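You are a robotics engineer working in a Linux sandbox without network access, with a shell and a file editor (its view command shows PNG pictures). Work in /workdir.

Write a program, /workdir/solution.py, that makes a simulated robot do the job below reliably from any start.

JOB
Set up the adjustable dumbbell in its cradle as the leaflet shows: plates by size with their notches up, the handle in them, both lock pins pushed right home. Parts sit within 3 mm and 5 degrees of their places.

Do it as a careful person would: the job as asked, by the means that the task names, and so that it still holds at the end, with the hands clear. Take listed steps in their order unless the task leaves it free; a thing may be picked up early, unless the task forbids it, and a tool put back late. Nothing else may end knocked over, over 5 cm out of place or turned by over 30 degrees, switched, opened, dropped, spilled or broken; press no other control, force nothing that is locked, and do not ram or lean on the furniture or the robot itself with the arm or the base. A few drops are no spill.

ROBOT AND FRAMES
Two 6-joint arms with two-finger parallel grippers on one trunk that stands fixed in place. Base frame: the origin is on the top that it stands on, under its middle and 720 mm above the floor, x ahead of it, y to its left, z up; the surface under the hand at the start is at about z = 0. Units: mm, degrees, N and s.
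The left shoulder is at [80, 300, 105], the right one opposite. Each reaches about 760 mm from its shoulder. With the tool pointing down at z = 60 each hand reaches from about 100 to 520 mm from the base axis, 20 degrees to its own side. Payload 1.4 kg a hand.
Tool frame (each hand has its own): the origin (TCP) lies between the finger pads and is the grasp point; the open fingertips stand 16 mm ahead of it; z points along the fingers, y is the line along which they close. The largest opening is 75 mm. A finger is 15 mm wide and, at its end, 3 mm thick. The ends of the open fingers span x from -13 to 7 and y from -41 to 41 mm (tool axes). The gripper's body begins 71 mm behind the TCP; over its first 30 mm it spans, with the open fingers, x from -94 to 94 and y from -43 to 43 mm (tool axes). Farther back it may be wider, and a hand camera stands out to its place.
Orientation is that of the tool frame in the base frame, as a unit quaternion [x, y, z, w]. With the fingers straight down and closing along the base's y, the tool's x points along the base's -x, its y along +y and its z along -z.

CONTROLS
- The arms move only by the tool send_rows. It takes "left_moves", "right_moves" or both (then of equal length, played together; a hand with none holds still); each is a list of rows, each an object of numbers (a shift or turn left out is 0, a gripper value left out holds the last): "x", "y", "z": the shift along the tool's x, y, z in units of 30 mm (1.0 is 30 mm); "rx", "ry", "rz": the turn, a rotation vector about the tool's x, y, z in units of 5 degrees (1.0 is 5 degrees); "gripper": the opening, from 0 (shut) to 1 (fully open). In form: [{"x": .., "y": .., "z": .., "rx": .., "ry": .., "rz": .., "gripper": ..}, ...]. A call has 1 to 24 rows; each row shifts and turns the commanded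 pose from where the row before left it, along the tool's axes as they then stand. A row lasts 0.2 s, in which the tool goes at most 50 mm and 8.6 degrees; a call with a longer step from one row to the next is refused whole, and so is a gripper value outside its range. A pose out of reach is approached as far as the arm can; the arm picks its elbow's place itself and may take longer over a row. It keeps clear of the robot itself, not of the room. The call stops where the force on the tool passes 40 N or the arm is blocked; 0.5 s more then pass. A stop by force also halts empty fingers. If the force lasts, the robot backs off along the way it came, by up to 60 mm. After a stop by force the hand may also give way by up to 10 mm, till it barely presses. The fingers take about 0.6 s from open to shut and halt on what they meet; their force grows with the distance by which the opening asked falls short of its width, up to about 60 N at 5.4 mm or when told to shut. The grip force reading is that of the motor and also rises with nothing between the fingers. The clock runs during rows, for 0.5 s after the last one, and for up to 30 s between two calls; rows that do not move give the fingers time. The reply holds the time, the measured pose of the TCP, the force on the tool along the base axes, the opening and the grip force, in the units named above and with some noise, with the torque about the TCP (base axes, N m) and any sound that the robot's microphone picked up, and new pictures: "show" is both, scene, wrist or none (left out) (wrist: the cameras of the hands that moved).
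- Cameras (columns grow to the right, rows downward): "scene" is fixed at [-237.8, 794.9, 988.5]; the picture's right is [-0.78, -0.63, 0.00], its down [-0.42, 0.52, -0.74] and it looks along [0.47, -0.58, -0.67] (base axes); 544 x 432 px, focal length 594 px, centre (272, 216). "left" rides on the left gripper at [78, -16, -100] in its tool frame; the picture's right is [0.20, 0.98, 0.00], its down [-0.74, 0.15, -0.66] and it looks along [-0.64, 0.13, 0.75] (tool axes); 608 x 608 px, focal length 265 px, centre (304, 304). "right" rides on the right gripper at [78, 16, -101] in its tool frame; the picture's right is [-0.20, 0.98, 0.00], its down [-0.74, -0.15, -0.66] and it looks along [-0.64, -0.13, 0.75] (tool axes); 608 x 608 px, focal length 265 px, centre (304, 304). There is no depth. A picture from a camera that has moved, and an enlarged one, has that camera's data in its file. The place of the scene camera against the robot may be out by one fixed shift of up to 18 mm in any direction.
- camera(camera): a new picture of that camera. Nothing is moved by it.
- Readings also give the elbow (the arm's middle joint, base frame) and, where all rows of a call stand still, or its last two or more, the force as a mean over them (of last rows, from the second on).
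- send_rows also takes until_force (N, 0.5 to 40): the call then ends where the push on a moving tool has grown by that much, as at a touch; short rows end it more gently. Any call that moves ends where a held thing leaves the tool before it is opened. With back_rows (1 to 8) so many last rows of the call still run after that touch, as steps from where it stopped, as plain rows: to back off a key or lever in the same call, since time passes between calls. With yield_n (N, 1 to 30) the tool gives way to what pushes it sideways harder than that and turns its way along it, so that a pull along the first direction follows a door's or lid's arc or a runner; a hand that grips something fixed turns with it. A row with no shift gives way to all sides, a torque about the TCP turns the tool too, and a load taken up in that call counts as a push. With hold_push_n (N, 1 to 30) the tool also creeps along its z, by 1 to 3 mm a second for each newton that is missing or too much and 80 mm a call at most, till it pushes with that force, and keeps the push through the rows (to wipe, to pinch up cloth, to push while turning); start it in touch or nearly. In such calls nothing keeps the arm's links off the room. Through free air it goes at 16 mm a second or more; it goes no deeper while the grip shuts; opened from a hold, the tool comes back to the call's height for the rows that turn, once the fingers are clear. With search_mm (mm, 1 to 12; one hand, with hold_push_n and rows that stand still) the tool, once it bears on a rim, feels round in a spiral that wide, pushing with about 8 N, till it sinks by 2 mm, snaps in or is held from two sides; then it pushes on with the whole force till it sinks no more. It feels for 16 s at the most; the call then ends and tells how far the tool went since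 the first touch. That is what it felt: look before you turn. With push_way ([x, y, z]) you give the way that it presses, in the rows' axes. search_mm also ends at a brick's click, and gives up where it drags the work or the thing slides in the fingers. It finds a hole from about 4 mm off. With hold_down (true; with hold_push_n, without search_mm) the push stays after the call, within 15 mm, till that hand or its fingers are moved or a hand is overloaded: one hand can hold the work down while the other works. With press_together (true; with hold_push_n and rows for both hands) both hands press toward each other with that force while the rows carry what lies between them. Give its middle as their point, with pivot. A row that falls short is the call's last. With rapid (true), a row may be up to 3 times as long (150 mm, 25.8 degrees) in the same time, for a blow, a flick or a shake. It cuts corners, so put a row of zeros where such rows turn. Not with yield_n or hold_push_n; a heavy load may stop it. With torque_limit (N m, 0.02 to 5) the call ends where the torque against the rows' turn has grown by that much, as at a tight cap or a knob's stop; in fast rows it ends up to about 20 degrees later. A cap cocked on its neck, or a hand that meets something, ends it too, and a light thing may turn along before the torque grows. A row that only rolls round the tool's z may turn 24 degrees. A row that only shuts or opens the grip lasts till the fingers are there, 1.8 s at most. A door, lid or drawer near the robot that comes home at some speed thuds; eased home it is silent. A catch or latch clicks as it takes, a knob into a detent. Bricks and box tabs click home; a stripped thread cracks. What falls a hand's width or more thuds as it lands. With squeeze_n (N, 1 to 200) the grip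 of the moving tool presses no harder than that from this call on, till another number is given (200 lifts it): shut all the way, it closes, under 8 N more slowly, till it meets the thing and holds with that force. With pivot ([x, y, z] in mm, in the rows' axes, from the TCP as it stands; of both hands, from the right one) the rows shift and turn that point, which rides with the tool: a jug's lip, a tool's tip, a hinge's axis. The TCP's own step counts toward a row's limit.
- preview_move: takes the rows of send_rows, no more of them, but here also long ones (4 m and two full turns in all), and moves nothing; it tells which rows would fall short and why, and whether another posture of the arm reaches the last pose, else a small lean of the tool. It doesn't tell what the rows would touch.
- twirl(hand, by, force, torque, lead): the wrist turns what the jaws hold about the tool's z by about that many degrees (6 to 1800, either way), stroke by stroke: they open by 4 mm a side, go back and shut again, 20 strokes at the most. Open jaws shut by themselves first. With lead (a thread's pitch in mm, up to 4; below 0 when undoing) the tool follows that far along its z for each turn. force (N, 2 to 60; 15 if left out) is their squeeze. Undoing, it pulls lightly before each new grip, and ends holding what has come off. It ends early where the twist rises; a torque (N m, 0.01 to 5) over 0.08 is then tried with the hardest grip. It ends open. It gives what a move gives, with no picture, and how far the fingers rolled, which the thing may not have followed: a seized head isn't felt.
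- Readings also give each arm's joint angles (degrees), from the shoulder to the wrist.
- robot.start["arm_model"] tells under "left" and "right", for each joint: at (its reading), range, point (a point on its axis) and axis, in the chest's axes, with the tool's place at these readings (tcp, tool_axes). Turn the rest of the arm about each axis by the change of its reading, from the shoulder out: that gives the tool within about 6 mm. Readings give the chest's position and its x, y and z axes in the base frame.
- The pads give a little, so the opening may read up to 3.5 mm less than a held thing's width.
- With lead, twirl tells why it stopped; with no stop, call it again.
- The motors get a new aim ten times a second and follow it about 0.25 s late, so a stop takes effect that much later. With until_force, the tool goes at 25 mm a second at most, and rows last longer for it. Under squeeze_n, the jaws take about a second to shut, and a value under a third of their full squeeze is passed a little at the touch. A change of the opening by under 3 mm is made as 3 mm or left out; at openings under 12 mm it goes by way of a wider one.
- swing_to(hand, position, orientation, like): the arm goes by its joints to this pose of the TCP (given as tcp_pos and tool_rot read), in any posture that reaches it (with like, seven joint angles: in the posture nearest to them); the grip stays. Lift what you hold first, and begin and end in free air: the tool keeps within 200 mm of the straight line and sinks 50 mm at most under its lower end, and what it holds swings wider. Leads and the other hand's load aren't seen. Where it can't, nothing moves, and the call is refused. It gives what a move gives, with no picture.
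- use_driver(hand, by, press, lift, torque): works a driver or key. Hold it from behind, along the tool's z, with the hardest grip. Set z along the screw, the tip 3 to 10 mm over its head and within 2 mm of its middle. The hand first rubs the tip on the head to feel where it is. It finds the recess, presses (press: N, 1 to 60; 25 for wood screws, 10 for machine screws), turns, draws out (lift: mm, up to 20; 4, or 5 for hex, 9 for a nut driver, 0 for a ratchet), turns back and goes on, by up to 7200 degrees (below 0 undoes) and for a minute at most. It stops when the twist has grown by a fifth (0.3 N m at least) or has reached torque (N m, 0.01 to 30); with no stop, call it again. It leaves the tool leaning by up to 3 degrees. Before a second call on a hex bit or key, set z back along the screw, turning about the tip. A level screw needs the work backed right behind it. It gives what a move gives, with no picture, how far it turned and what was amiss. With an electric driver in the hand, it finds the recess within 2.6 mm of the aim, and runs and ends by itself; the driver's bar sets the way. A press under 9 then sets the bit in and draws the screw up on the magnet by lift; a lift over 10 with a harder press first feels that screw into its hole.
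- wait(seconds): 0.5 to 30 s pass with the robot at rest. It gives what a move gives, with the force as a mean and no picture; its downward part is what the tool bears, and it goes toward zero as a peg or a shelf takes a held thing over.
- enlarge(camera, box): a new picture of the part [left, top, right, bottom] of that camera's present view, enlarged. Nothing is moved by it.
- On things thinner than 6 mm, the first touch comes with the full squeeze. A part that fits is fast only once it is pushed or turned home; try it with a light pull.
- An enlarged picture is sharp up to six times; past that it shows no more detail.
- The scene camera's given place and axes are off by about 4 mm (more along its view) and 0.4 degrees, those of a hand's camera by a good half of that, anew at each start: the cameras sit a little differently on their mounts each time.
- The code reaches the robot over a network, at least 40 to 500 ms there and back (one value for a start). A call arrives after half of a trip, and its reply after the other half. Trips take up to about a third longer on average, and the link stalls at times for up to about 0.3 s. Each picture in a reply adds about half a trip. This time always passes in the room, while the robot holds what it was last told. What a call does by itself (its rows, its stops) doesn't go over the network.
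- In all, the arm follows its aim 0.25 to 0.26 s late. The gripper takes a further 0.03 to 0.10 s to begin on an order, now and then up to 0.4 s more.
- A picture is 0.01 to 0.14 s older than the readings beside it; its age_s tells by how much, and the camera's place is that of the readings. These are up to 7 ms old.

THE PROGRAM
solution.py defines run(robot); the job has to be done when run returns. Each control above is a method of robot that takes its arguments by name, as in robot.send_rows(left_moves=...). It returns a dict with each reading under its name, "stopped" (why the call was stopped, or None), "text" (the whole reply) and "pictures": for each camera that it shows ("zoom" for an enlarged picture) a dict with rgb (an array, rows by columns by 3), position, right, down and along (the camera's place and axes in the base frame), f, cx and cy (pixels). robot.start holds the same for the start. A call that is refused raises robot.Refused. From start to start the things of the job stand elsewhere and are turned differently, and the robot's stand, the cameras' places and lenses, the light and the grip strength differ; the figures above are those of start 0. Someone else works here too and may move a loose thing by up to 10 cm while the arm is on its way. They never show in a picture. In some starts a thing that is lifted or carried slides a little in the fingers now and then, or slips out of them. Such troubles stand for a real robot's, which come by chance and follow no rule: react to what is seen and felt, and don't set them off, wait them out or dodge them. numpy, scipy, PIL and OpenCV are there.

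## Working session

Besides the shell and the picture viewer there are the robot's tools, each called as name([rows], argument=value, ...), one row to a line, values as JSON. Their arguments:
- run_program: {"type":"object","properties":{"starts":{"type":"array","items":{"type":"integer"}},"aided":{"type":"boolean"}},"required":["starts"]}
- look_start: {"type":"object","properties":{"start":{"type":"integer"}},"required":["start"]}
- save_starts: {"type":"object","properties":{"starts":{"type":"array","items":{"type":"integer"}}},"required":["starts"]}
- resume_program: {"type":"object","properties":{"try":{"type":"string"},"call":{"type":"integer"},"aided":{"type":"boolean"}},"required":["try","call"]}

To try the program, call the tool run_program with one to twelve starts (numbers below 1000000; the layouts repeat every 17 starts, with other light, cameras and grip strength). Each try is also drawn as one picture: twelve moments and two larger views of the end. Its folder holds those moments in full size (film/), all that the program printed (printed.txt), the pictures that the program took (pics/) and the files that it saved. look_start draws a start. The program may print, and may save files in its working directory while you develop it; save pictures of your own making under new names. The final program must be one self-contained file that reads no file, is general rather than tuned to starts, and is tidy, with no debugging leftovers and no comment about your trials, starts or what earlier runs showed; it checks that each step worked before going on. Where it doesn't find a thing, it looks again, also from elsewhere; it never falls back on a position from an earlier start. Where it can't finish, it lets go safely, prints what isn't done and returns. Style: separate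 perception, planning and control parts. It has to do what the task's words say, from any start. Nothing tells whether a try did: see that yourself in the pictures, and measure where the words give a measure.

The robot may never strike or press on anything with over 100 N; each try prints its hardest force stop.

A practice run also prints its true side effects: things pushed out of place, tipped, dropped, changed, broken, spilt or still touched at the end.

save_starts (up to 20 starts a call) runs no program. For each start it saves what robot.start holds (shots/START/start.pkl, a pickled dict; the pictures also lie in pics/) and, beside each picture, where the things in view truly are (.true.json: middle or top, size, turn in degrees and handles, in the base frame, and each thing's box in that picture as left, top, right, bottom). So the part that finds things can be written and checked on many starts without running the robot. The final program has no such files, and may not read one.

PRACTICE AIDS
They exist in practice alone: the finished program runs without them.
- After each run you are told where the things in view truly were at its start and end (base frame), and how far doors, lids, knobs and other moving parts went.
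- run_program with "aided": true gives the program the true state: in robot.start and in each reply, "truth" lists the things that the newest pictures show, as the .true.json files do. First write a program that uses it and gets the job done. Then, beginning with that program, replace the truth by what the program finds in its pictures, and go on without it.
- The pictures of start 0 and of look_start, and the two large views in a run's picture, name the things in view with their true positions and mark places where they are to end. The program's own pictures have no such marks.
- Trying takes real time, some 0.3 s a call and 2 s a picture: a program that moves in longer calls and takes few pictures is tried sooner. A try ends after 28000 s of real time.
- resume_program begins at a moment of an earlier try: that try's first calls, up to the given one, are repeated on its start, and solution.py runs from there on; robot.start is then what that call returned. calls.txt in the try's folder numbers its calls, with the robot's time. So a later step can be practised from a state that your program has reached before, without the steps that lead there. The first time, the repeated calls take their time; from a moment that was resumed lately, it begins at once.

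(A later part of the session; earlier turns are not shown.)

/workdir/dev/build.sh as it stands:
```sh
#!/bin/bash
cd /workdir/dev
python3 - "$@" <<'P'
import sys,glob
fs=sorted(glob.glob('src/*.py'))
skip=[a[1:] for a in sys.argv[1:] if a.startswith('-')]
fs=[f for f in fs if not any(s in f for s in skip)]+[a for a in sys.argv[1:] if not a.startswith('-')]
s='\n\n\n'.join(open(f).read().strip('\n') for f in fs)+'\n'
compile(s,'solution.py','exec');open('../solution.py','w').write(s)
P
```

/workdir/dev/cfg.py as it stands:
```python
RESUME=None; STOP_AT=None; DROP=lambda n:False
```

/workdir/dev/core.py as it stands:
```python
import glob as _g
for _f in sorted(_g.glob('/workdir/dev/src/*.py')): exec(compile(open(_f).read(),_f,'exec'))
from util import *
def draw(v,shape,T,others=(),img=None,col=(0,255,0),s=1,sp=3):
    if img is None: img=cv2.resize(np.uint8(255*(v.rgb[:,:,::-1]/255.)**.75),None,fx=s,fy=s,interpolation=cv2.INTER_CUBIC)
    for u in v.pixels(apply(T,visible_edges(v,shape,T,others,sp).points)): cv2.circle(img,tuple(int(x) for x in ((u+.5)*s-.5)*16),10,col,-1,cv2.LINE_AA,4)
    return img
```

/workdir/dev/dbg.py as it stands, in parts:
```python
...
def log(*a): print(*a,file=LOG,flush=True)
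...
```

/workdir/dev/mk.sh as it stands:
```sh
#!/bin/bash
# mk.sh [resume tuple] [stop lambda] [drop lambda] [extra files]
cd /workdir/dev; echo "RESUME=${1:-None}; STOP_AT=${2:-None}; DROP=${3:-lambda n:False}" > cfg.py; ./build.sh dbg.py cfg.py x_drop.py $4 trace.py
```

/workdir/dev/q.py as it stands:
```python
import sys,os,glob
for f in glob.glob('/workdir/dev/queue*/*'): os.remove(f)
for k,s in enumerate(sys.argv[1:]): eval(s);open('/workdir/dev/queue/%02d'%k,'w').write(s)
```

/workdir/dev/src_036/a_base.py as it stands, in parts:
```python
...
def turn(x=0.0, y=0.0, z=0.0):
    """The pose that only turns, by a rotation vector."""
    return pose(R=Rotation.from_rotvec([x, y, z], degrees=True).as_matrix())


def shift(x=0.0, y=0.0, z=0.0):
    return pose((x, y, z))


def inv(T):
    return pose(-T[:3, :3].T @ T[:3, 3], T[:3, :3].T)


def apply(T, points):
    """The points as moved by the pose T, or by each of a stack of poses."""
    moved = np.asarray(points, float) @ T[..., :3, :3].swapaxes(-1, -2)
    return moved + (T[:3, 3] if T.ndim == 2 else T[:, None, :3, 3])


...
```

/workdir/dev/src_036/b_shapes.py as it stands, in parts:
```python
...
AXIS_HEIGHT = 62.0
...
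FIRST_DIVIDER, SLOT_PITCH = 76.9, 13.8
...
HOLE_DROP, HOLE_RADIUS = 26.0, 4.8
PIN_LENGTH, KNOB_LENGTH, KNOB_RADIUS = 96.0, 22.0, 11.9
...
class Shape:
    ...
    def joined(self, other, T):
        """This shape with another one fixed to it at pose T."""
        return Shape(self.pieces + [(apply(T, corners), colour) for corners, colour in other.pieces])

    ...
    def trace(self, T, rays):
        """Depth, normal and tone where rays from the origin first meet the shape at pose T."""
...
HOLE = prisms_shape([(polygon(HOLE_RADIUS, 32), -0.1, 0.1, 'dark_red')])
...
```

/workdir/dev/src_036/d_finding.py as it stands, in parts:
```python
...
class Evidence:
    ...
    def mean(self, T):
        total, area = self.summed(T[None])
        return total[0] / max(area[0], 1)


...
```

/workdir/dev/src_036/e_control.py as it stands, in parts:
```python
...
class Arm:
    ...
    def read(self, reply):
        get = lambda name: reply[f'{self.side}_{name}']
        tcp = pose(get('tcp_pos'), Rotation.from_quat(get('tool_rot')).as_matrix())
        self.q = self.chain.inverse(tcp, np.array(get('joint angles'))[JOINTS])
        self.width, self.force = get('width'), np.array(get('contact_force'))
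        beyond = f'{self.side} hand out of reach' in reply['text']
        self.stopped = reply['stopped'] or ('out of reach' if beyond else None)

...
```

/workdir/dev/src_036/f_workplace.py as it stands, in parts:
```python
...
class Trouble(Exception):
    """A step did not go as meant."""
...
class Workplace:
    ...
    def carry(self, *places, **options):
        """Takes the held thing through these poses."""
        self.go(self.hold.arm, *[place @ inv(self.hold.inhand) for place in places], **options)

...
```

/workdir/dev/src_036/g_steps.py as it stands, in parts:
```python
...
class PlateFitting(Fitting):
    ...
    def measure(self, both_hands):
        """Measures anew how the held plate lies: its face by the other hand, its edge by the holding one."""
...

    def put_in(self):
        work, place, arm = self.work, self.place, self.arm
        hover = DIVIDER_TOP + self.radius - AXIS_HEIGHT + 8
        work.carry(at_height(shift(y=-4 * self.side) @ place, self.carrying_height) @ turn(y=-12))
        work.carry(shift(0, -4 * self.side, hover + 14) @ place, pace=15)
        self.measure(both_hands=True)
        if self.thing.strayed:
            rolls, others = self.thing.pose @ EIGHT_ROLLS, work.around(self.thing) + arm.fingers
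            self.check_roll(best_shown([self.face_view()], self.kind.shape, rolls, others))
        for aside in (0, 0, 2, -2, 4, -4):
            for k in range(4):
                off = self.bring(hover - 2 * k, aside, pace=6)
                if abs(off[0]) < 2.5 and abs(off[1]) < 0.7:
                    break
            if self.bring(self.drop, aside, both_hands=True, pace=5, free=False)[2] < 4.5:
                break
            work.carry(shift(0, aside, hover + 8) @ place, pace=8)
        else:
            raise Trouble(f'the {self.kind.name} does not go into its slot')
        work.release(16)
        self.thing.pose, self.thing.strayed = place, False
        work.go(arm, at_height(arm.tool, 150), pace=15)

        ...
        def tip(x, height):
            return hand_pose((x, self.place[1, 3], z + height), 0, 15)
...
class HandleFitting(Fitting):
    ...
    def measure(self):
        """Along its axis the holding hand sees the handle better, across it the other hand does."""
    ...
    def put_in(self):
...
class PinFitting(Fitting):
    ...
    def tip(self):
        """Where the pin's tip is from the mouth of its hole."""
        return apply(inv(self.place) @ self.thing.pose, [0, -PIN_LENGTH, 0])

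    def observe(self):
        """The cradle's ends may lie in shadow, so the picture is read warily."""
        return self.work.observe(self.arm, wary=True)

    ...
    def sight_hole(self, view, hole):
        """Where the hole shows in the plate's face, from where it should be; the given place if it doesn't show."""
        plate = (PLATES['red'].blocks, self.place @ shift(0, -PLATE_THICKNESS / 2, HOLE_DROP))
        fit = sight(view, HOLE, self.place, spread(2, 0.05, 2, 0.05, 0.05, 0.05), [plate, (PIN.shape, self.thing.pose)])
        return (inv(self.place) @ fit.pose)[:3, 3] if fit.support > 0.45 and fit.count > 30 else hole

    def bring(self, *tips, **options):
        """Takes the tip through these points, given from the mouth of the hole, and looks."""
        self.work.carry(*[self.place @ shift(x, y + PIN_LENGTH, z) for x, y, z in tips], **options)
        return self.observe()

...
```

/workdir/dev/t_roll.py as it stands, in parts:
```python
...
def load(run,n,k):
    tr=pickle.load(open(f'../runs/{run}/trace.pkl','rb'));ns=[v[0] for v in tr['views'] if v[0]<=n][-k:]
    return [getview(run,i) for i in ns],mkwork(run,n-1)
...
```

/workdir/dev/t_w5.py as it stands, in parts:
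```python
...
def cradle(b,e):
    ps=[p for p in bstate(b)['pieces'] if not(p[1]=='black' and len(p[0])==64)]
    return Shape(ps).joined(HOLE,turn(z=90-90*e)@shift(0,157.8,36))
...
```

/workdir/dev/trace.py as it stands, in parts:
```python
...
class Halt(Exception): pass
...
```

```bash
cd /workdir/dev; python3 - <<'P'
p='src/g_steps.py';s=open(p).read()
old=s[s.index("    def bring(self, *tips, **options):"):s.index("    def put_in(self):\n        work, arm = self.work, self.arm\n        work.cradle = work.cradle.joined(HOLE")]
new='''    def lead_tip(self, *tips, **options):
        """Takes the tip through these points, given from the mouth of the hole."""
        self.work.carry(*[self.place @ shift(x, y + PIN_LENGTH, z) for x, y, z in tips], **options)

    def bring(self, *tips, **options):
        self.lead_tip(*tips, **options)
        return self.observe()

    def enter(self):
        """Puts the tip into the hole and returns the hole's place.

        One camera can't tell well how far off the tip is, so it comes along the line of sight, where that
        doesn't matter. Each try has the same run-up, so that the joints' friction and play work alike in all.
        """
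        hole, allowance = np.zeros(3), np.zeros(3)
        for _ in range(4):
            self.measure()
            self.bring((0, 15, 22), pace=12)
            view = self.bring((0, 12, 0), pace=6)
            hole = self.sight_hole(view, hole)
            line = (inv(self.place) @ view.pose)[:3, 3] - self.tip
            line /= line[1]
            for _ in range(8):
                self.lead_tip(hole + allowance + 20 * line, pace=8, free=False)
                hole = self.sight_hole(self.bring(hole + allowance + 6 * line, pace=4), hole)
                miss = self.tip - hole - self.tip[1] * line
                if np.linalg.norm(miss) < 1.3:
                    break
                allowance = np.clip(allowance - 0.4 * miss, -4, 4)
            self.bring(hole + allowance - 2.5 * line, hole + allowance - [0, 10, 0], pace=3, free=False)
            if self.tip[1] < -6:
                return hole
            self.bring(hole + [0, 20, 0], pace=8)
        raise Trouble('the pin does not find its hole')

'''
s=s.replace(old,new);open(p,'w').write(s)
P
cat > x_enter.py <<'P'
# dev: repeated entries, several variants
def _enter(self,look_back,gain,use_final,N):
    hole,al=np.zeros(3),np.zeros(3);out=[]
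    for k in range(N):
        if k%2==0: al=np.zeros(3)
        self.measure();self.bring((0,15,22),pace=12);view=self.bring((0,12,0),pace=6)
        hole=self.sight_hole(view,hole);line=(inv(self.place)@view.pose)[:3,3]-self.tip;line/=line[1];ms=[]
        for _ in range(6):
            (self.bring if look_back else self.lead_tip)(hole+al+20*line,pace=8,free=False)
            hole=self.sight_hole(self.bring(hole+al+6*line,pace=4),hole)
            miss=self.tip-hole-self.tip[1]*line;ms.append(miss[[0,2]].round(1).tolist())
            if np.linalg.norm(miss)<1.3: break
            al=np.clip(al-gain*miss,-4,4)
        self.bring(hole+al*use_final-2.5*line,hole+al*use_final-[0,10,0],pace=3,free=False)
        log('XX',look_back,gain,use_final,'IN ' if self.tip[1]<-6 else 'OUT',self.tip.round(1),'al',al[[0,2]].round(1),ms)
        self.bring(hole+[0,20,0],pace=8,free=False)
_e0=PinFitting.enter
def _e(self):
    for v in VARIANTS: _enter(self,*v)
    raise Halt()
PinFitting.enter=_e
VARIANTS=[(False,0,0,5),(False,.4,1,8),(False,.4,0,5)]
P
./mk.sh "('038_start509',380)" None "lambda n:False" x_enter.py
```

```text
(no output)
```

resume_program(try="038_start509", call=380, aided=true)

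```text
start 509: the program ran to its end; ended at 1347 s after 305 calls; force stops 0; side effects: db pin l is still touched; picture: runs/039_start509/film.png
truly, at the start (base frame, mm): large weight plate middle [455.0, 312.0, 57.0], turned -90.0 degrees; large weight plate middle [455.0, 198.0, 57.0], turned -90.0 degrees; medium weight plate middle [455.0, 350.0, 51.0], turned -90.0 degrees; medium weight plate middle [455.0, 236.0, 51.0], turned -90.0 degrees; small weight plate middle [455.0, 160.0, 45.0], turned -90.0 degrees; small weight plate middle [455.0, 274.0, 45.0], turned -90.0 degrees; lock pin middle [230.0, 268.0, 12.0], turned -1.0 degrees; large weight plate middle [455.0, -390.0, 57.0], turned -90.0 degrees; large weight plate middle [455.0, -276.0, 57.0], turned -90.0 degrees; medium weight plate middle [455.0, -238.0, 51.0], turned -90.0 degrees; medium weight plate middle [455.0, -352.0, 51.0], turned -90.0 degrees; small weight plate middle [455.0, -200.0, 45.0], turned -90.0 degrees; small weight plate middle [455.0, -314.0, 45.0], turned -90.0 degrees; lock pin middle [230.0, -308.0, 12.0], turned -179.0 degrees; dumbbell handle middle [229.0, -9.0, 40.0], turned -94.0 degrees; steel handle weight middle [230.0, 495.0, 50.0], turned -90.0 degrees
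truly, at the end (base frame, mm): large weight plate middle [351.0, 64.0, 62.0], turned -90.0 degrees; large weight plate middle [350.0, 78.0, 62.0], turned -90.0 degrees; medium weight plate middle [350.0, 105.0, 62.0], turned -90.0 degrees; medium weight plate middle [350.0, 91.0, 62.0], turned -90.0 degrees; small weight plate middle [350.0, 132.0, 62.0], turned -90.0 degrees; small weight plate middle [350.0, 119.0, 62.0], turned -90.0 degrees; lock pin middle [351.0, 214.0, 31.0], turned 54.0 degrees; large weight plate middle [350.0, -104.0, 62.0], turned -90.0 degrees; large weight plate middle [350.0, -117.0, 62.0], turned -90.0 degrees; medium weight plate middle [350.0, -145.0, 62.0], turned -90.0 degrees; medium weight plate middle [350.0, -131.0, 62.0], turned -90.0 degrees; small weight plate middle [349.0, -172.0, 62.0], turned -90.0 degrees; small weight plate middle [350.0, -159.0, 62.0], turned -90.0 degrees; lock pin middle [230.0, -308.0, 12.0], turned -179.0 degrees; dumbbell handle middle [350.0, -20.0, 62.0], turned -90.0 degrees; steel handle weight middle [230.0, 495.0, 50.0], turned -90.0 degrees
halted
```

```bash
cd /workdir/dev; grep -h "^XX\|TROUBLE\|Error" ../runs/039*/log.txt
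```

```text
XX False 0 0 OUT [ 0.4 -0.8 -2.6] al [0. 0.] [[-0.4, 4.7], [-0.3, 1.8], [-0.2, -0.7]]
XX False 0 0 OUT [ 2.3 -1.  -3.7] al [0. 0.] [[-0.3, 1.7], [-0.2, -0.1]]
XX False 0 0 OUT [ 1.3 -1.1 -2.7] al [0. 0.] [[-0.8, 1.4], [1.1, 0.1]]
XX False 0 0 IN  [  1.5 -11.8   2.8] al [0. 0.] [[-0.2, 2.7], [-0.4, -2.9], [0.5, -0.4]]
XX False 0 0 OUT [ 0.5 -0.8 -3.2] al [0. 0.] [[0.6, 2.6], [-0.8, -1.4], [1.0, 1.5], [-0.4, -0.7]]
XX False 0.4 1 IN  [  1.3 -11.8   1.7] al [ 0.1 -0.1] [[-0.6, 2.1], [0.3, -2.0], [0.5, 0.6]]
XX False 0.4 1 IN  [  0.9 -10.5   2.7] al [ 0.1 -0.1] [[0.9, 0.2]]
XX False 0.4 1 OUT [ 4.1 -0.6 -3.9] al [ 0.7 -0.4] [[-1.1, -1.1], [-0.6, 2.2], [0.6, -0.9]]
XX False 0.4 1 OUT [ 2.1 -0.5 -3. ] al [ 0.7 -0.4] [[0.1, -0.5]]
XX False 0.4 1 IN  [  0.4 -12.    2.2] al [0. 0.] [[-0.1, 0.4]]
XX False 0.4 1 IN  [  0.7 -11.4   2.3] al [0. 0.] [[-0.3, -0.6]]
XX False 0.4 1 OUT [ 2.7 -0.6 -4.3] al [0. 0.] [[0.5, 0.8]]
XX False 0.4 1 OUT [ 1.  -0.6 -3.8] al [0. 0.] [[-1.0, 0.2]]
XX False 0.4 0 IN  [  0.8 -11.9   2.2] al [0. 0.] [[-0.7, 0.2]]
XX False 0.4 0 OUT [ 1.9 -0.6 -3.6] al [0. 0.] [[-0.7, 0.2]]
XX False 0.4 0 IN  [  0.7 -10.4   2. ] al [0. 0.] [[-0.1, 0.5]]
XX False 0.4 0 OUT [ 1.3 -0.5 -4.2] al [0.5 0.3] [[-1.1, -0.7], [0.7, 0.6]]
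XX False 0.4 0 IN  [  1.1 -12.3   3.3] al [ 0.  -0.1] [[0.2, 1.8], [0.8, -2.8], [-1.3, 1.9], [-0.7, -1.7], [1.0, 0.9], [0.5, 0.5]]
```

```bash
cd /workdir/dev; export OMP_NUM_THREADS=1; cat > t_depth.py <<'P'
from show import *
for d in sorted(glob.glob('../runs/029_*')+glob.glob('../runs/038_*')+glob.glob('../runs/02[2-8]_*')):
    run=os.path.basename(d)
    try: tr=pickle.load(open(d+'/trace.pkl','rb'));calls=pickle.load(open(d+'/calls.pkl','rb'))[0]
    except Exception: continue
    C={c[0]:c[3] for c in calls};H={};res={};ends={}
    for n,side,(P,w,M),fits in tr['views']:
        pins=[f for f in fits if f[0]=='yellow']
        if not 20<w<25: H.pop(side,None);continue
        if pins and abs(pins[-1][1][0,3]+70)<8: H[side]=inv(P)@pins[-1][1];continue
        if side not in H or not C[n].get('truth'): continue
        end=1 if side=='left' else -1;place=turn(z=90-90*end)@shift(0,FIRST_DIVIDER+SLOT_PITCH*5.5+5,AXIS_HEIGHT-HOLE_DROP)
        T=P@H[side];tip=apply(inv(place)@T,[0,-96,0]);th=C[n]['truth'];th=th['things'] if isinstance(th,dict) else th
        pin=[t for t in th if 'lock pin' in t['name'] and end*(t['centre'][1]+70)>0]
        if not pin: continue
        mid=apply(T,[0,-37,0]);cy=min((-20,-70,-120),key=lambda y:abs(pin[0]['centre'][1]-y-mid[1]))
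        e=(np.array(pin[0]['centre'])-[350,cy,0]-mid)*[end,end,1]
        if 3<tip[1]<25: res.setdefault(side,[]).append(e)
        elif -16<tip[1]<3: ends.setdefault(side,[]).append(tip.round(1).tolist())
    for s in res: print(run,s[0],len(res[s]),'true-est',np.mean(res[s],0).round(1),ends.get(s,[])[:4])
P
python3 -W ignore t_depth.py
```

```text
025_start206 l 4 true-est [-0.8 -1.5 -1.6] [[-1.1, -12.8, 1.6]]
025_start206 r 6 true-est [ 0.8  0.2 -0.2] [[-0.1, -11.3, -0.8]]
026_start301 l 14 true-est [ 0.1 -1.6 -1.4] [[1.8, -0.1, -4.8], [-0.0, 0.0, -4.8], [0.5, -8.9, 0.3]]
026_start301 r 10 true-est [0.6 0.1 0. ] [[0.7, -9.0, -0.7]]
026_start302 l 6 true-est [-0.1 -1.4 -1.8] [[-0.6, -12.3, 0.4]]
026_start302 r 4 true-est [0.4 0.4 0.5] [[0.7, -10.8, -0.9]]
026_start303 l 4 true-est [-0.4 -0.7 -1.1] [[-0.3, -11.4, -0.6]]
026_start303 r 4 true-est [0.3 1.5 1.4] [[0.3, -9.9, -0.4]]
026_start304 l 4 true-est [-0.7 -0.3 -0. ] [[0.1, -9.6, 0.2]]
026_start304 r 4 true-est [ 0.8 -0.   0.5] [[-0.1, -9.8, 0.6]]
026_start305 l 4 true-est [-0.4 -0.9 -1.4] [[0.4, -9.4, -0.2]]
026_start305 r 14 true-est [ 0.9 -0.3  1. ] [[-0.1, -1.2, -4.1], [-0.5, -1.1, -3.6], [0.8, -7.5, -1.6]]
026_start306 l 6 true-est [-0.3 -1.6 -2. ] [[0.1, -10.7, 0.7]]
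026_start306 r 6 true-est [ 0.8 -0.1 -0.8] [[0.1, -10.2, 0.3]]
026_start307 l 4 true-est [-0.5 -1.1 -1.3] [[0.5, -11.5, 0.1]]
026_start307 r 20 true-est [ 1.8 -0.5 -1.6] [[1.9, -1.0, -4.3], [-0.4, -1.1, -2.4], [-0.7, -9.0, 2.2]]
026_start308 l 10 true-est [-0.5 -1.8 -2.6] [[1.0, -11.8, 1.9]]
026_start308 r 4 true-est [0.7 0.  0.3] [[-0.3, -11.2, -0.6]]
029_start401 l 4 true-est [-0.2 -0.6 -0.8] [[0.3, -9.7, -0.4]]
029_start401 r 4 true-est [ 0.6 -0.5 -0.4] [[0.1, -8.5, 0.7]]
029_start402 l 4 true-est [-0.4 -1.5 -1.6] [[1.1, -11.3, 1.3]]
029_start402 r 6 true-est [ 0.8 -0.   0. ] [[0.7, -12.4, -0.3]]
029_start403 l 4 true-est [-0.5 -1.7 -2. ] [[0.9, -12.9, 1.1]]
029_start403 r 4 true-est [ 0.5  0.2 -0.6] [[0.2, -10.8, 0.7]]
029_start404 l 4 true-est [-0.4 -1.4 -2.4] [[1.0, -10.6, 0.4]]
029_start404 r 4 true-est [-0.1  1.3  0.9] [[-0.2, -9.2, -0.4]]
029_start405 l 6 true-est [-0.4 -1.2 -1.7] [[-0.3, -12.5, 0.1]]
029_start405 r 6 true-est [1.1 0.4 0.2] [[0.2, -10.1, -0.4]]
029_start406 l 4 true-est [-0.5 -1.4 -1.7] [[0.6, -12.1, 1.9]]
029_start406 r 11 true-est [ 0.9 -0.8 -0.7] [[1.0, -0.7, -4.1], [0.9, -10.5, -0.2]]
029_start407 l 4 true-est [-0.6 -1.8 -1.8] [[0.5, -13.4, 2.1]]
029_start407 r 4 true-est [ 0.4 -0.1 -0.3] [[-0.4, -11.5, -0.0]]
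029_start408 l 4 true-est [-0.5 -1.  -1.6] [[0.1, -13.8, 0.6]]
029_start408 r 15 true-est [0.9 1.  1.4] [[3.1, -2.5, -4.6], [0.7, -9.1, -0.9]]
029_start409 l 4 true-est [-0.6 -0.6 -1.6] [[0.8, -10.6, 0.4]]
029_start409 r 6 true-est [ 0.8 -0.1 -0.4] [[-0.4, -10.1, -0.2]]
029_start410 l 4 true-est [-0.8 -1.8 -2.3] [[0.0, -12.2, 2.0]]
029_start410 r 4 true-est [0.8 0.2 0.2] [[0.2, -11.6, 0.1]]
029_start411 l 10 true-est [ 0.7 -0.7 -0.7] [[-0.2, -11.9, 1.5]]
029_start411 r 10 true-est [ 0.7 -0.6 -0.7] [[0.5, -12.1, 0.4]]
038_start506 l 34 true-est [-0.4 -1.1 -0.3] [[-0.2, -0.3, -4.5], [-1.0, -0.4, -4.8], [-0.3, -0.5, -4.4], [0.1, -0.6, -4.8]]
038_start506 r 8 true-est [ 0.3 -0.6 -0.7] [[-0.1, -9.6, -0.3]]
038_start509 l 48 true-est [-0.7 -2.3 -2.9] [[0.8, 0.5, -4.5], [0.6, 0.5, -5.0], [1.4, 0.7, -5.5], [0.3, 0.6, -4.6]]
038_start509 r 6 true-est [ 0.9 -0.3 -0.1] [[-0.2, -9.1, -0.3]]
```

```bash
cd /workdir/dev; sed -i 's/def _enter(self,look_back,gain,use_final,N):/def _enter(self,look_back,gain,use_final,N,dive):/; s/hole+al\*use_final-2.5\*line/hole+al*use_final-dive*line/; s/log(.XX.,look_back,gain,use_final,/log("XX",dive,gain,use_final,/; s/^VARIANTS=.*/VARIANTS=[(False,.3,1,10,0),(False,.3,1,8,1)]/' x_enter.py; ./mk.sh "('038_start509',380)" None "lambda n:False" x_enter.py; grep "^== push the right" ../runs/029_start408/log.txt ../runs/029_start404/log.txt
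```

```text
../runs/029_start408/log.txt:== push the right lock pin home call 429 t None real 1353
../runs/029_start404/log.txt:== push the right lock pin home call 395 t None real 1214
```

resume_program(try="038_start509", call=380, aided=true)

```text
start 509: the program ran to its end; ended at 1342 s after 299 calls; force stops 0; side effects: db pin l is still touched; picture: runs/040_start509/film.png
truly, at the start (base frame, mm): large weight plate middle [455.0, 312.0, 57.0], turned -90.0 degrees; large weight plate middle [455.0, 198.0, 57.0], turned -90.0 degrees; medium weight plate middle [455.0, 350.0, 51.0], turned -90.0 degrees; medium weight plate middle [455.0, 236.0, 51.0], turned -90.0 degrees; small weight plate middle [455.0, 160.0, 45.0], turned -90.0 degrees; small weight plate middle [455.0, 274.0, 45.0], turned -90.0 degrees; lock pin middle [230.0, 268.0, 12.0], turned -1.0 degrees; large weight plate middle [455.0, -390.0, 57.0], turned -90.0 degrees; large weight plate middle [455.0, -276.0, 57.0], turned -90.0 degrees; medium weight plate middle [455.0, -238.0, 51.0], turned -90.0 degrees; medium weight plate middle [455.0, -352.0, 51.0], turned -90.0 degrees; small weight plate middle [455.0, -200.0, 45.0], turned -90.0 degrees; small weight plate middle [455.0, -314.0, 45.0], turned -90.0 degrees; lock pin middle [230.0, -308.0, 12.0], turned -179.0 degrees; dumbbell handle middle [229.0, -9.0, 40.0], turned -94.0 degrees; steel handle weight middle [230.0, 495.0, 50.0], turned -90.0 degrees
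truly, at the end (base frame, mm): large weight plate middle [351.0, 64.0, 62.0], turned -90.0 degrees; large weight plate middle [350.0, 78.0, 62.0], turned -90.0 degrees; medium weight plate middle [350.0, 105.0, 62.0], turned -90.0 degrees; medium weight plate middle [350.0, 91.0, 62.0], turned -90.0 degrees; small weight plate middle [349.0, 132.0, 62.0], turned -90.0 degrees; small weight plate middle [350.0, 119.0, 62.0], turned -90.0 degrees; lock pin middle [351.0, 215.0, 33.0], turned -174.0 degrees; large weight plate middle [350.0, -104.0, 62.0], turned -90.0 degrees; large weight plate middle [350.0, -117.0, 62.0], turned -90.0 degrees; medium weight plate middle [350.0, -145.0, 62.0], turned -90.0 degrees; medium weight plate middle [350.0, -131.0, 62.0], turned -90.0 degrees; small weight plate middle [349.0, -172.0, 62.0], turned -90.0 degrees; small weight plate middle [350.0, -159.0, 62.0], turned -90.0 degrees; lock pin middle [230.0, -308.0, 12.0], turned -179.0 degrees; dumbbell handle middle [350.0, -20.0, 62.0], turned -90.0 degrees; steel handle weight middle [230.0, 495.0, 50.0], turned -90.0 degrees
halted
```

```bash
cd /workdir/dev; grep -h "^XX\|TROUBLE\|Error" ../runs/040*/log.txt
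```

```text
XX 0 0.3 1 IN  [  2.4 -10.6   2.2] al [ 0.5 -0.3] [[-0.4, 1.9], [-1.3, -0.9], [0.6, 0.0]]
XX 0 0.3 1 IN  [  1.3 -11.1   1.6] al [ 0.5 -0.3] [[-0.5, 0.3]]
XX 0 0.3 1 IN  [  1.4 -11.5   1.9] al [0.4 0. ] [[-0.6, 1.8], [-0.7, -1.9], [0.5, 0.9]]
XX 0 0.3 1 OUT [ 1.6 -1.4 -1.8] al [ 0.1 -0.4] [[1.0, 1.3], [0.2, -0.7]]
XX 0 0.3 1 IN  [ 0.8 -9.9  2.1] al [ 0.  -0.8] [[-0.0, 2.8], [-0.5, -0.9]]
XX 0 0.3 1 IN  [  0.5 -10.8   2.1] al [ 0.3 -0.1] [[-1.5, -0.3], [2.3, 1.0], [-0.5, -1.3], [-1.4, -1.8], [0.7, 0.4]]
XX 0 0.3 1 IN  [  0.9 -10.2   1.8] al [0.4 0.2] [[-1.2, -0.6], [-0.4, 0.1]]
XX 0 0.3 1 IN  [  0.4 -10.6   2.1] al [0.4 0.2] [[0.4, 0.5]]
XX 0 0.3 1 OUT [ 1.7 -1.2 -3.2] al [0. 0.] [[-0.3, 1.2]]
XX 0 0.3 1 IN  [  0.6 -10.6   1.6] al [0. 0.] [[-0.6, 0.7]]
XX 1 0.3 1 IN  [  0.1 -10.9   1.1] al [-0.1 -0.4] [[-0.9, 1.8], [-0.1, -2.4], [1.2, 3.0], [-1.1, -1.2], [0.5, -2.2], [0.9, 2.3]]
XX 1 0.3 1 OUT [ 0.6 -1.2 -3.5] al [-0.1 -0.4] [[-0.2, 0.5]]
XX 1 0.3 1 IN  [  0.2 -11.    2.3] al [0. 0.] [[-0.0, 0.4]]
XX 1 0.3 1 IN  [ 0.5 -9.6  2.2] al [0. 0.] [[0.1, 0.7]]
XX 1 0.3 1 OUT [ 1.8 -1.4 -3. ] al [0. 0.] [[-0.6, 0.9]]
XX 1 0.3 1 IN  [  0.4 -10.4   1.4] al [0. 0.] [[-0.9, -0.2]]
XX 1 0.3 1 IN  [  0.3 -10.2   1.4] al [0. 0.] [[-0.5, -0.3]]
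XX 1 0.3 1 OUT [ 0.2 -1.2 -4.1] al [ 0.3 -0.4] [[-1.1, 1.3], [-0.0, -1.0]]
```

```bash
cd /workdir/dev; sed -i 's/hole+al\*use_final-dive\*line,hole+al\*use_final-\[0,10,0\]/hole+[0,0,dive],hole+[0,-10,dive]/; s/^VARIANTS=.*/VARIANTS=[(False,0,0,8,.7),(False,0,0,8,1.5)]/' x_enter.py; ./mk.sh "('038_start509',380)" None "lambda n:False" x_enter.py
```

```text
(no output)
```

resume_program(try="038_start509", call=380, aided=true)

```text
start 509: the program ran to its end; ended at 1246 s after 246 calls; force stops 0; side effects: db pin l is still touched; picture: runs/041_start509/film.png
truly, at the start (base frame, mm): large weight plate middle [455.0, 312.0, 57.0], turned -90.0 degrees; large weight plate middle [455.0, 198.0, 57.0], turned -90.0 degrees; medium weight plate middle [455.0, 350.0, 51.0], turned -90.0 degrees; medium weight plate middle [455.0, 236.0, 51.0], turned -90.0 degrees; small weight plate middle [455.0, 160.0, 45.0], turned -90.0 degrees; small weight plate middle [455.0, 274.0, 45.0], turned -90.0 degrees; lock pin middle [230.0, 268.0, 12.0], turned -1.0 degrees; large weight plate middle [455.0, -390.0, 57.0], turned -90.0 degrees; large weight plate middle [455.0, -276.0, 57.0], turned -90.0 degrees; medium weight plate middle [455.0, -238.0, 51.0], turned -90.0 degrees; medium weight plate middle [455.0, -352.0, 51.0], turned -90.0 degrees; small weight plate middle [455.0, -200.0, 45.0], turned -90.0 degrees; small weight plate middle [455.0, -314.0, 45.0], turned -90.0 degrees; lock pin middle [230.0, -308.0, 12.0], turned -179.0 degrees; dumbbell handle middle [229.0, -9.0, 40.0], turned -94.0 degrees; steel handle weight middle [230.0, 495.0, 50.0], turned -90.0 degrees
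truly, at the end (base frame, mm): large weight plate middle [351.0, 64.0, 62.0], turned -90.0 degrees; large weight plate middle [350.0, 78.0, 62.0], turned -90.0 degrees; medium weight plate middle [350.0, 105.0, 62.0], turned -90.0 degrees; medium weight plate middle [350.0, 91.0, 62.0], turned -90.0 degrees; small weight plate middle [349.0, 132.0, 62.0], turned -90.0 degrees; small weight plate middle [350.0, 119.0, 62.0], turned -90.0 degrees; lock pin middle [351.0, 215.0, 35.0], turned -20.0 degrees; large weight plate middle [350.0, -104.0, 62.0], turned -90.0 degrees; large weight plate middle [350.0, -117.0, 62.0], turned -90.0 degrees; medium weight plate middle [350.0, -145.0, 62.0], turned -90.0 degrees; medium weight plate middle [350.0, -131.0, 62.0], turned -90.0 degrees; small weight plate middle [349.0, -172.0, 62.0], turned -90.0 degrees; small weight plate middle [350.0, -159.0, 62.0], turned -90.0 degrees; lock pin middle [230.0, -308.0, 12.0], turned -179.0 degrees; dumbbell handle middle [350.0, -20.0, 62.0], turned -90.0 degrees; steel handle weight middle [230.0, 495.0, 50.0], turned -90.0 degrees
halted
```

```bash
cd /workdir/dev; grep -h "^XX\|TROUBLE\|Error" ../runs/041*/log.txt | cut -c1-130; ./mk.sh "('029_start408',429)" None "lambda n:False" x_enter.py
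```

```text
XX 0.7 0 0 IN  [  0.6 -10.9   2.2] al [0. 0.] [[-0.5, 1.2], [-0.6, 1.2], [0.5, -0.7]]
XX 0.7 0 0 IN  [  0.9 -10.6   2.1] al [0. 0.] [[-0.5, 0.8]]
XX 0.7 0 0 IN  [  1.4 -10.6   1.9] al [0. 0.] [[-1.1, -1.6], [-0.9, -0.1]]
XX 0.7 0 0 IN  [ 0.6 -9.2  1.7] al [0. 0.] [[-0.9, 0.3]]
XX 0.7 0 0 IN  [ 0.6 -9.9  1.6] al [0. 0.] [[-0.2, 0.0]]
XX 0.7 0 0 IN  [  0.4 -10.2   1.1] al [0. 0.] [[-0.9, -0.4]]
XX 0.7 0 0 IN  [  0.6 -10.6   1.9] al [0. 0.] [[-0.9, 0.2]]
XX 0.7 0 0 IN  [  0.6 -10.5   1.8] al [0. 0.] [[-0.3, 1.3], [0.5, -1.9], [-0.0, 0.8]]
XX 1.5 0 0 IN  [ 0.6 -9.8  1.3] al [0. 0.] [[-0.1, -0.4]]
XX 1.5 0 0 IN  [  0.5 -10.3   1.7] al [0. 0.] [[-0.6, 1.3], [-0.0, 1.2]]
XX 1.5 0 0 IN  [  0.1 -11.3   1.3] al [0. 0.] [[-0.8, 0.9]]
XX 1.5 0 0 IN  [ 0.5 -9.6  1.1] al [0. 0.] [[-0.7, -0.6]]
XX 1.5 0 0 IN  [  0.4 -11.2   1.8] al [0. 0.] [[-0.1, 1.2]]
XX 1.5 0 0 IN  [  0.4 -10.7   1.5] al [0. 0.] [[-1.6, -0.1], [1.0, -1.8], [-0.9, 0.4]]
XX 1.5 0 0 IN  [ 0.3 -9.4  1.6] al [0. 0.] [[-0.1, -1.2]]
XX 1.5 0 0 IN  [  0.1 -10.1   1.3] al [0. 0.] [[-0.6, 0.0]]
```

resume_program(try="029_start408", call=429, aided=true)

```text
start 408: the program ran to its end; ended at 1141 s after 284 calls; force stops 0; side effects: db pin r is still touched; picture: runs/042_start408/film.png
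truly, at the start (base frame, mm): large weight plate middle [455.0, 312.0, 57.0], turned -90.0 degrees; large weight plate middle [455.0, 198.0, 57.0], turned -90.0 degrees; medium weight plate middle [455.0, 350.0, 51.0], turned -90.0 degrees; medium weight plate middle [455.0, 236.0, 51.0], turned -90.0 degrees; small weight plate middle [455.0, 160.0, 45.0], turned -90.0 degrees; small weight plate middle [455.0, 274.0, 45.0], turned -90.0 degrees; lock pin middle [230.0, 268.0, 12.0], turned -1.0 degrees; large weight plate middle [455.0, -390.0, 57.0], turned -90.0 degrees; large weight plate middle [455.0, -276.0, 57.0], turned -90.0 degrees; medium weight plate middle [455.0, -238.0, 51.0], turned -90.0 degrees; medium weight plate middle [455.0, -352.0, 51.0], turned -90.0 degrees; small weight plate middle [455.0, -200.0, 45.0], turned -90.0 degrees; small weight plate middle [455.0, -314.0, 45.0], turned -90.0 degrees; lock pin middle [230.0, -308.0, 12.0], turned -179.0 degrees; dumbbell handle middle [182.0, -49.0, 40.0], turned -88.0 degrees; steel handle weight middle [230.0, 495.0, 50.0], turned -90.0 degrees
truly, at the end (base frame, mm): large weight plate middle [350.0, 64.0, 62.0], turned -90.0 degrees; large weight plate middle [351.0, 77.0, 62.0], turned -90.0 degrees; medium weight plate middle [350.0, 92.0, 62.0], turned -90.0 degrees; medium weight plate middle [350.0, 105.0, 62.0], turned -90.0 degrees; small weight plate middle [350.0, 132.0, 62.0], turned -90.0 degrees; small weight plate middle [350.0, 119.0, 62.0], turned -90.0 degrees; lock pin middle [350.0, 100.0, 35.0], turned 0.0 degrees; large weight plate middle [350.0, -104.0, 62.0], turned -90.0 degrees; large weight plate middle [350.0, -117.0, 62.0], turned -90.0 degrees;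 medium weight plate middle [350.0, -145.0, 62.0], turned -90.0 degrees; medium weight plate middle [350.0, -131.0, 62.0], turned -90.0 degrees; small weight plate middle [349.0, -172.0, 62.0], turned -90.0 degrees; small weight plate middle [350.0, -159.0, 62.0], turned -90.0 degrees; lock pin middle [349.0, -256.0, 38.0], turned 61.0 degrees; dumbbell handle middle [350.0, -20.0, 62.0], turned -90.0 degrees; dumbbell leaflet middle [629.0, -20.0, 133.0], turned -90.0 degrees
halted
```

```bash
cd /workdir/dev; grep -h "^XX\|TROUBLE\|Error" ../runs/042*/log.txt | cut -c1-150
```

```text
XX 0.7 0 0 IN  [-1.4 -8.2 -0.6] al [0. 0.] [[-0.1, 3.6], [0.1, 0.4]]
XX 0.7 0 0 IN  [-1. -9. -0.] al [0. 0.] [[2.2, -0.2], [-1.4, 1.1], [-0.3, -0.3]]
XX 0.7 0 0 IN  [-0.3 -9.1 -0.5] al [0. 0.] [[0.1, 1.0]]
XX 0.7 0 0 IN  [-1.  -8.6 -0.1] al [0. 0.] [[-0.2, 1.7], [1.6, -1.6], [0.2, -0.4]]
XX 0.7 0 0 IN  [-1.5 -9.6 -0.5] al [0. 0.] [[0.4, 2.0], [-0.5, 1.7], [-0.4, -1.0]]
XX 0.7 0 0 IN  [-1.1 -8.8 -0.2] al [0. 0.] [[-0.1, -0.8]]
XX 0.7 0 0 IN  [-0.9 -9.  -1. ] al [0. 0.] [[1.3, -0.3], [0.1, -0.8]]
XX 0.7 0 0 IN  [ -0.7 -10.6   0.6] al [0. 0.] [[1.4, 0.5], [1.2, 2.3], [-0.4, -2.2], [-1.8, 1.3], [0.7, -0.2]]
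XX 1.5 0 0 IN  [ -0.9 -10.3   0.6] al [0. 0.] [[0.7, 1.1], [1.7, -0.4], [-0.1, 0.7]]
XX 1.5 0 0 IN  [ -1.  -10.1   0.8] al [0. 0.] [[0.5, -1.7], [0.1, 0.6]]
XX 1.5 0 0 IN  [-0.9 -8.9  0.2] al [0. 0.] [[0.8, 1.2], [0.1, 0.6]]
XX 1.5 0 0 IN  [ -0.6 -10.5   0.1] al [0. 0.] [[0.1, -0.6]]
XX 1.5 0 0 IN  [-1.1 -9.9  1.1] al [0. 0.] [[0.3, 1.4], [0.1, -2.4], [-0.0, 0.0]]
XX 1.5 0 0 IN  [-1.1 -8.9  0.5] al [0. 0.] [[1.3, 0.5], [-0.0, 0.4]]
XX 1.5 0 0 IN  [-0.7 -9.2  0.5] al [0. 0.] [[0.4, -1.5], [1.0, -0.4]]
XX 1.5 0 0 IN  [-1.2 -8.6  1.3] al [0. 0.] [[0.2, 0.5]]
```

```bash
cd /workdir/dev; python3 - <<'P'
p='src/g_steps.py';s=open(p).read()
old=s[s.index("    def enter(self):"):s.index("    def put_in(self):\n        work, arm = self.work, self.arm\n        work.cradle = work.cradle.joined(HOLE")]
new='''    def enter(self):
        """Puts the tip into the hole and returns the hole's place.

        One camera can't tell well how far off the tip is, so it comes along the line of sight, where that
        doesn't matter. Each try has the same run-up, so that the joints' friction and play work alike in all.
        """
        hole, allowance = np.zeros(3), np.array([0, 0, 1.1])       # coming from above, the tip tends to end low
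        for _ in range(4):
            self.measure()
            self.bring((0, 15, 22), pace=12)
            view = self.bring((0, 12, 0), pace=6)
            hole = self.sight_hole(view, hole)
            line = (inv(self.place) @ view.pose)[:3, 3] - self.tip
            line /= line[1]
            for _ in range(6):
                self.lead_tip(hole + 20 * line, pace=8, free=False)
                hole = self.sight_hole(self.bring(hole + 6 * line, pace=4), hole)
                if np.linalg.norm(self.tip - hole - self.tip[1] * line) < 1.3:
                    break
            self.bring(hole + allowance, hole + allowance - [0, 10, 0], pace=3, free=False)
            if self.tip[1] < -6:
                return hole
            allowance -= np.clip(0.4 * (self.tip - hole), -1.2, 1.2) * [1, 0, 1]
            self.bring(hole + [0, 20, 0], pace=8)
        raise Trouble('the pin does not find its hole')

'''
s=s.replace(old,new);open(p,'w').write(s)
P
./mk.sh; python3 q.py "{'6 of the left':('believe',(40,-60,0,0,0,0),False),'handle':('believe',(-20,80,0,0,0,25),False),'left lock':('believe',(50,60,0,0,0,20),False),'right lock':('late',(-70,-172,8,0,0,0))}" "{'handle':('late',(0,0,105,0,0,0)),'4 of the right':('late',(0,0,70,0,0,0))}" "{'handle':('late',(-30,20,110,0,0,8)),'2 of the left':('late',(-10,-20,75,0,-12,0))}" "{'5 of the right':('drop',(-20,0,90,0,0,0)),'1 of the left':('drop',(-40,-60,110,0,-8,0)),'left lock':('late',(-30,140,15,0,0,0))}"; for f in ../runs/030_*; do head -1 $f/log.txt | cut -c1-200; done
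```

```text
SCENARIO {'6 of the left': ('drop', (6, 4, 80, 3, -8, 0)), '5 of the left': ('drop', (-6, 7, 60, 0, 10, 0))}
SCENARIO {'6 of the left': ('believe', (0, 0, 0, 0, 180, 0), True), '5 of the left': ('believe', (70, 40, 0, 0, 0, 20), False)}
SCENARIO {'6 of the left': ('late', (0, -4, 40, 0, 12, 0)), '5 of the left': ('late', (0, 0, 9, 0, 14, 0))}
SCENARIO {'6 of the left': ('believe', (0, 0, 0, 0, 90, 0), True), '5 of the left': ('late', (4, 3, 70, 0, -10, 0))}
SCENARIO {'6 of the left': ('drop', (-8, -6, 70, 0, -15, 0)), '5 of the left': ('drop', (8, -6, 90, 2, -10, 0))}
SCENARIO {'6 of the left': ('drop', (0, -7, 100, 0, -12, 0)), '5 of the left': ('late', (50, 80, 110, 0, -6, 0))}
SCENARIO {'6 of the left': ('late', (40, 20, 100, 0, -10, 0)), '5 of the left': ('late', (10, -8, 60, 0, 0, 0))}
SCENARIO {'6 of the left': ('drop', (3, 6, 50, -3, -5, 0)), '5 of the left': ('drop', (-3, -8, 100, 0, -20, 0))}
```

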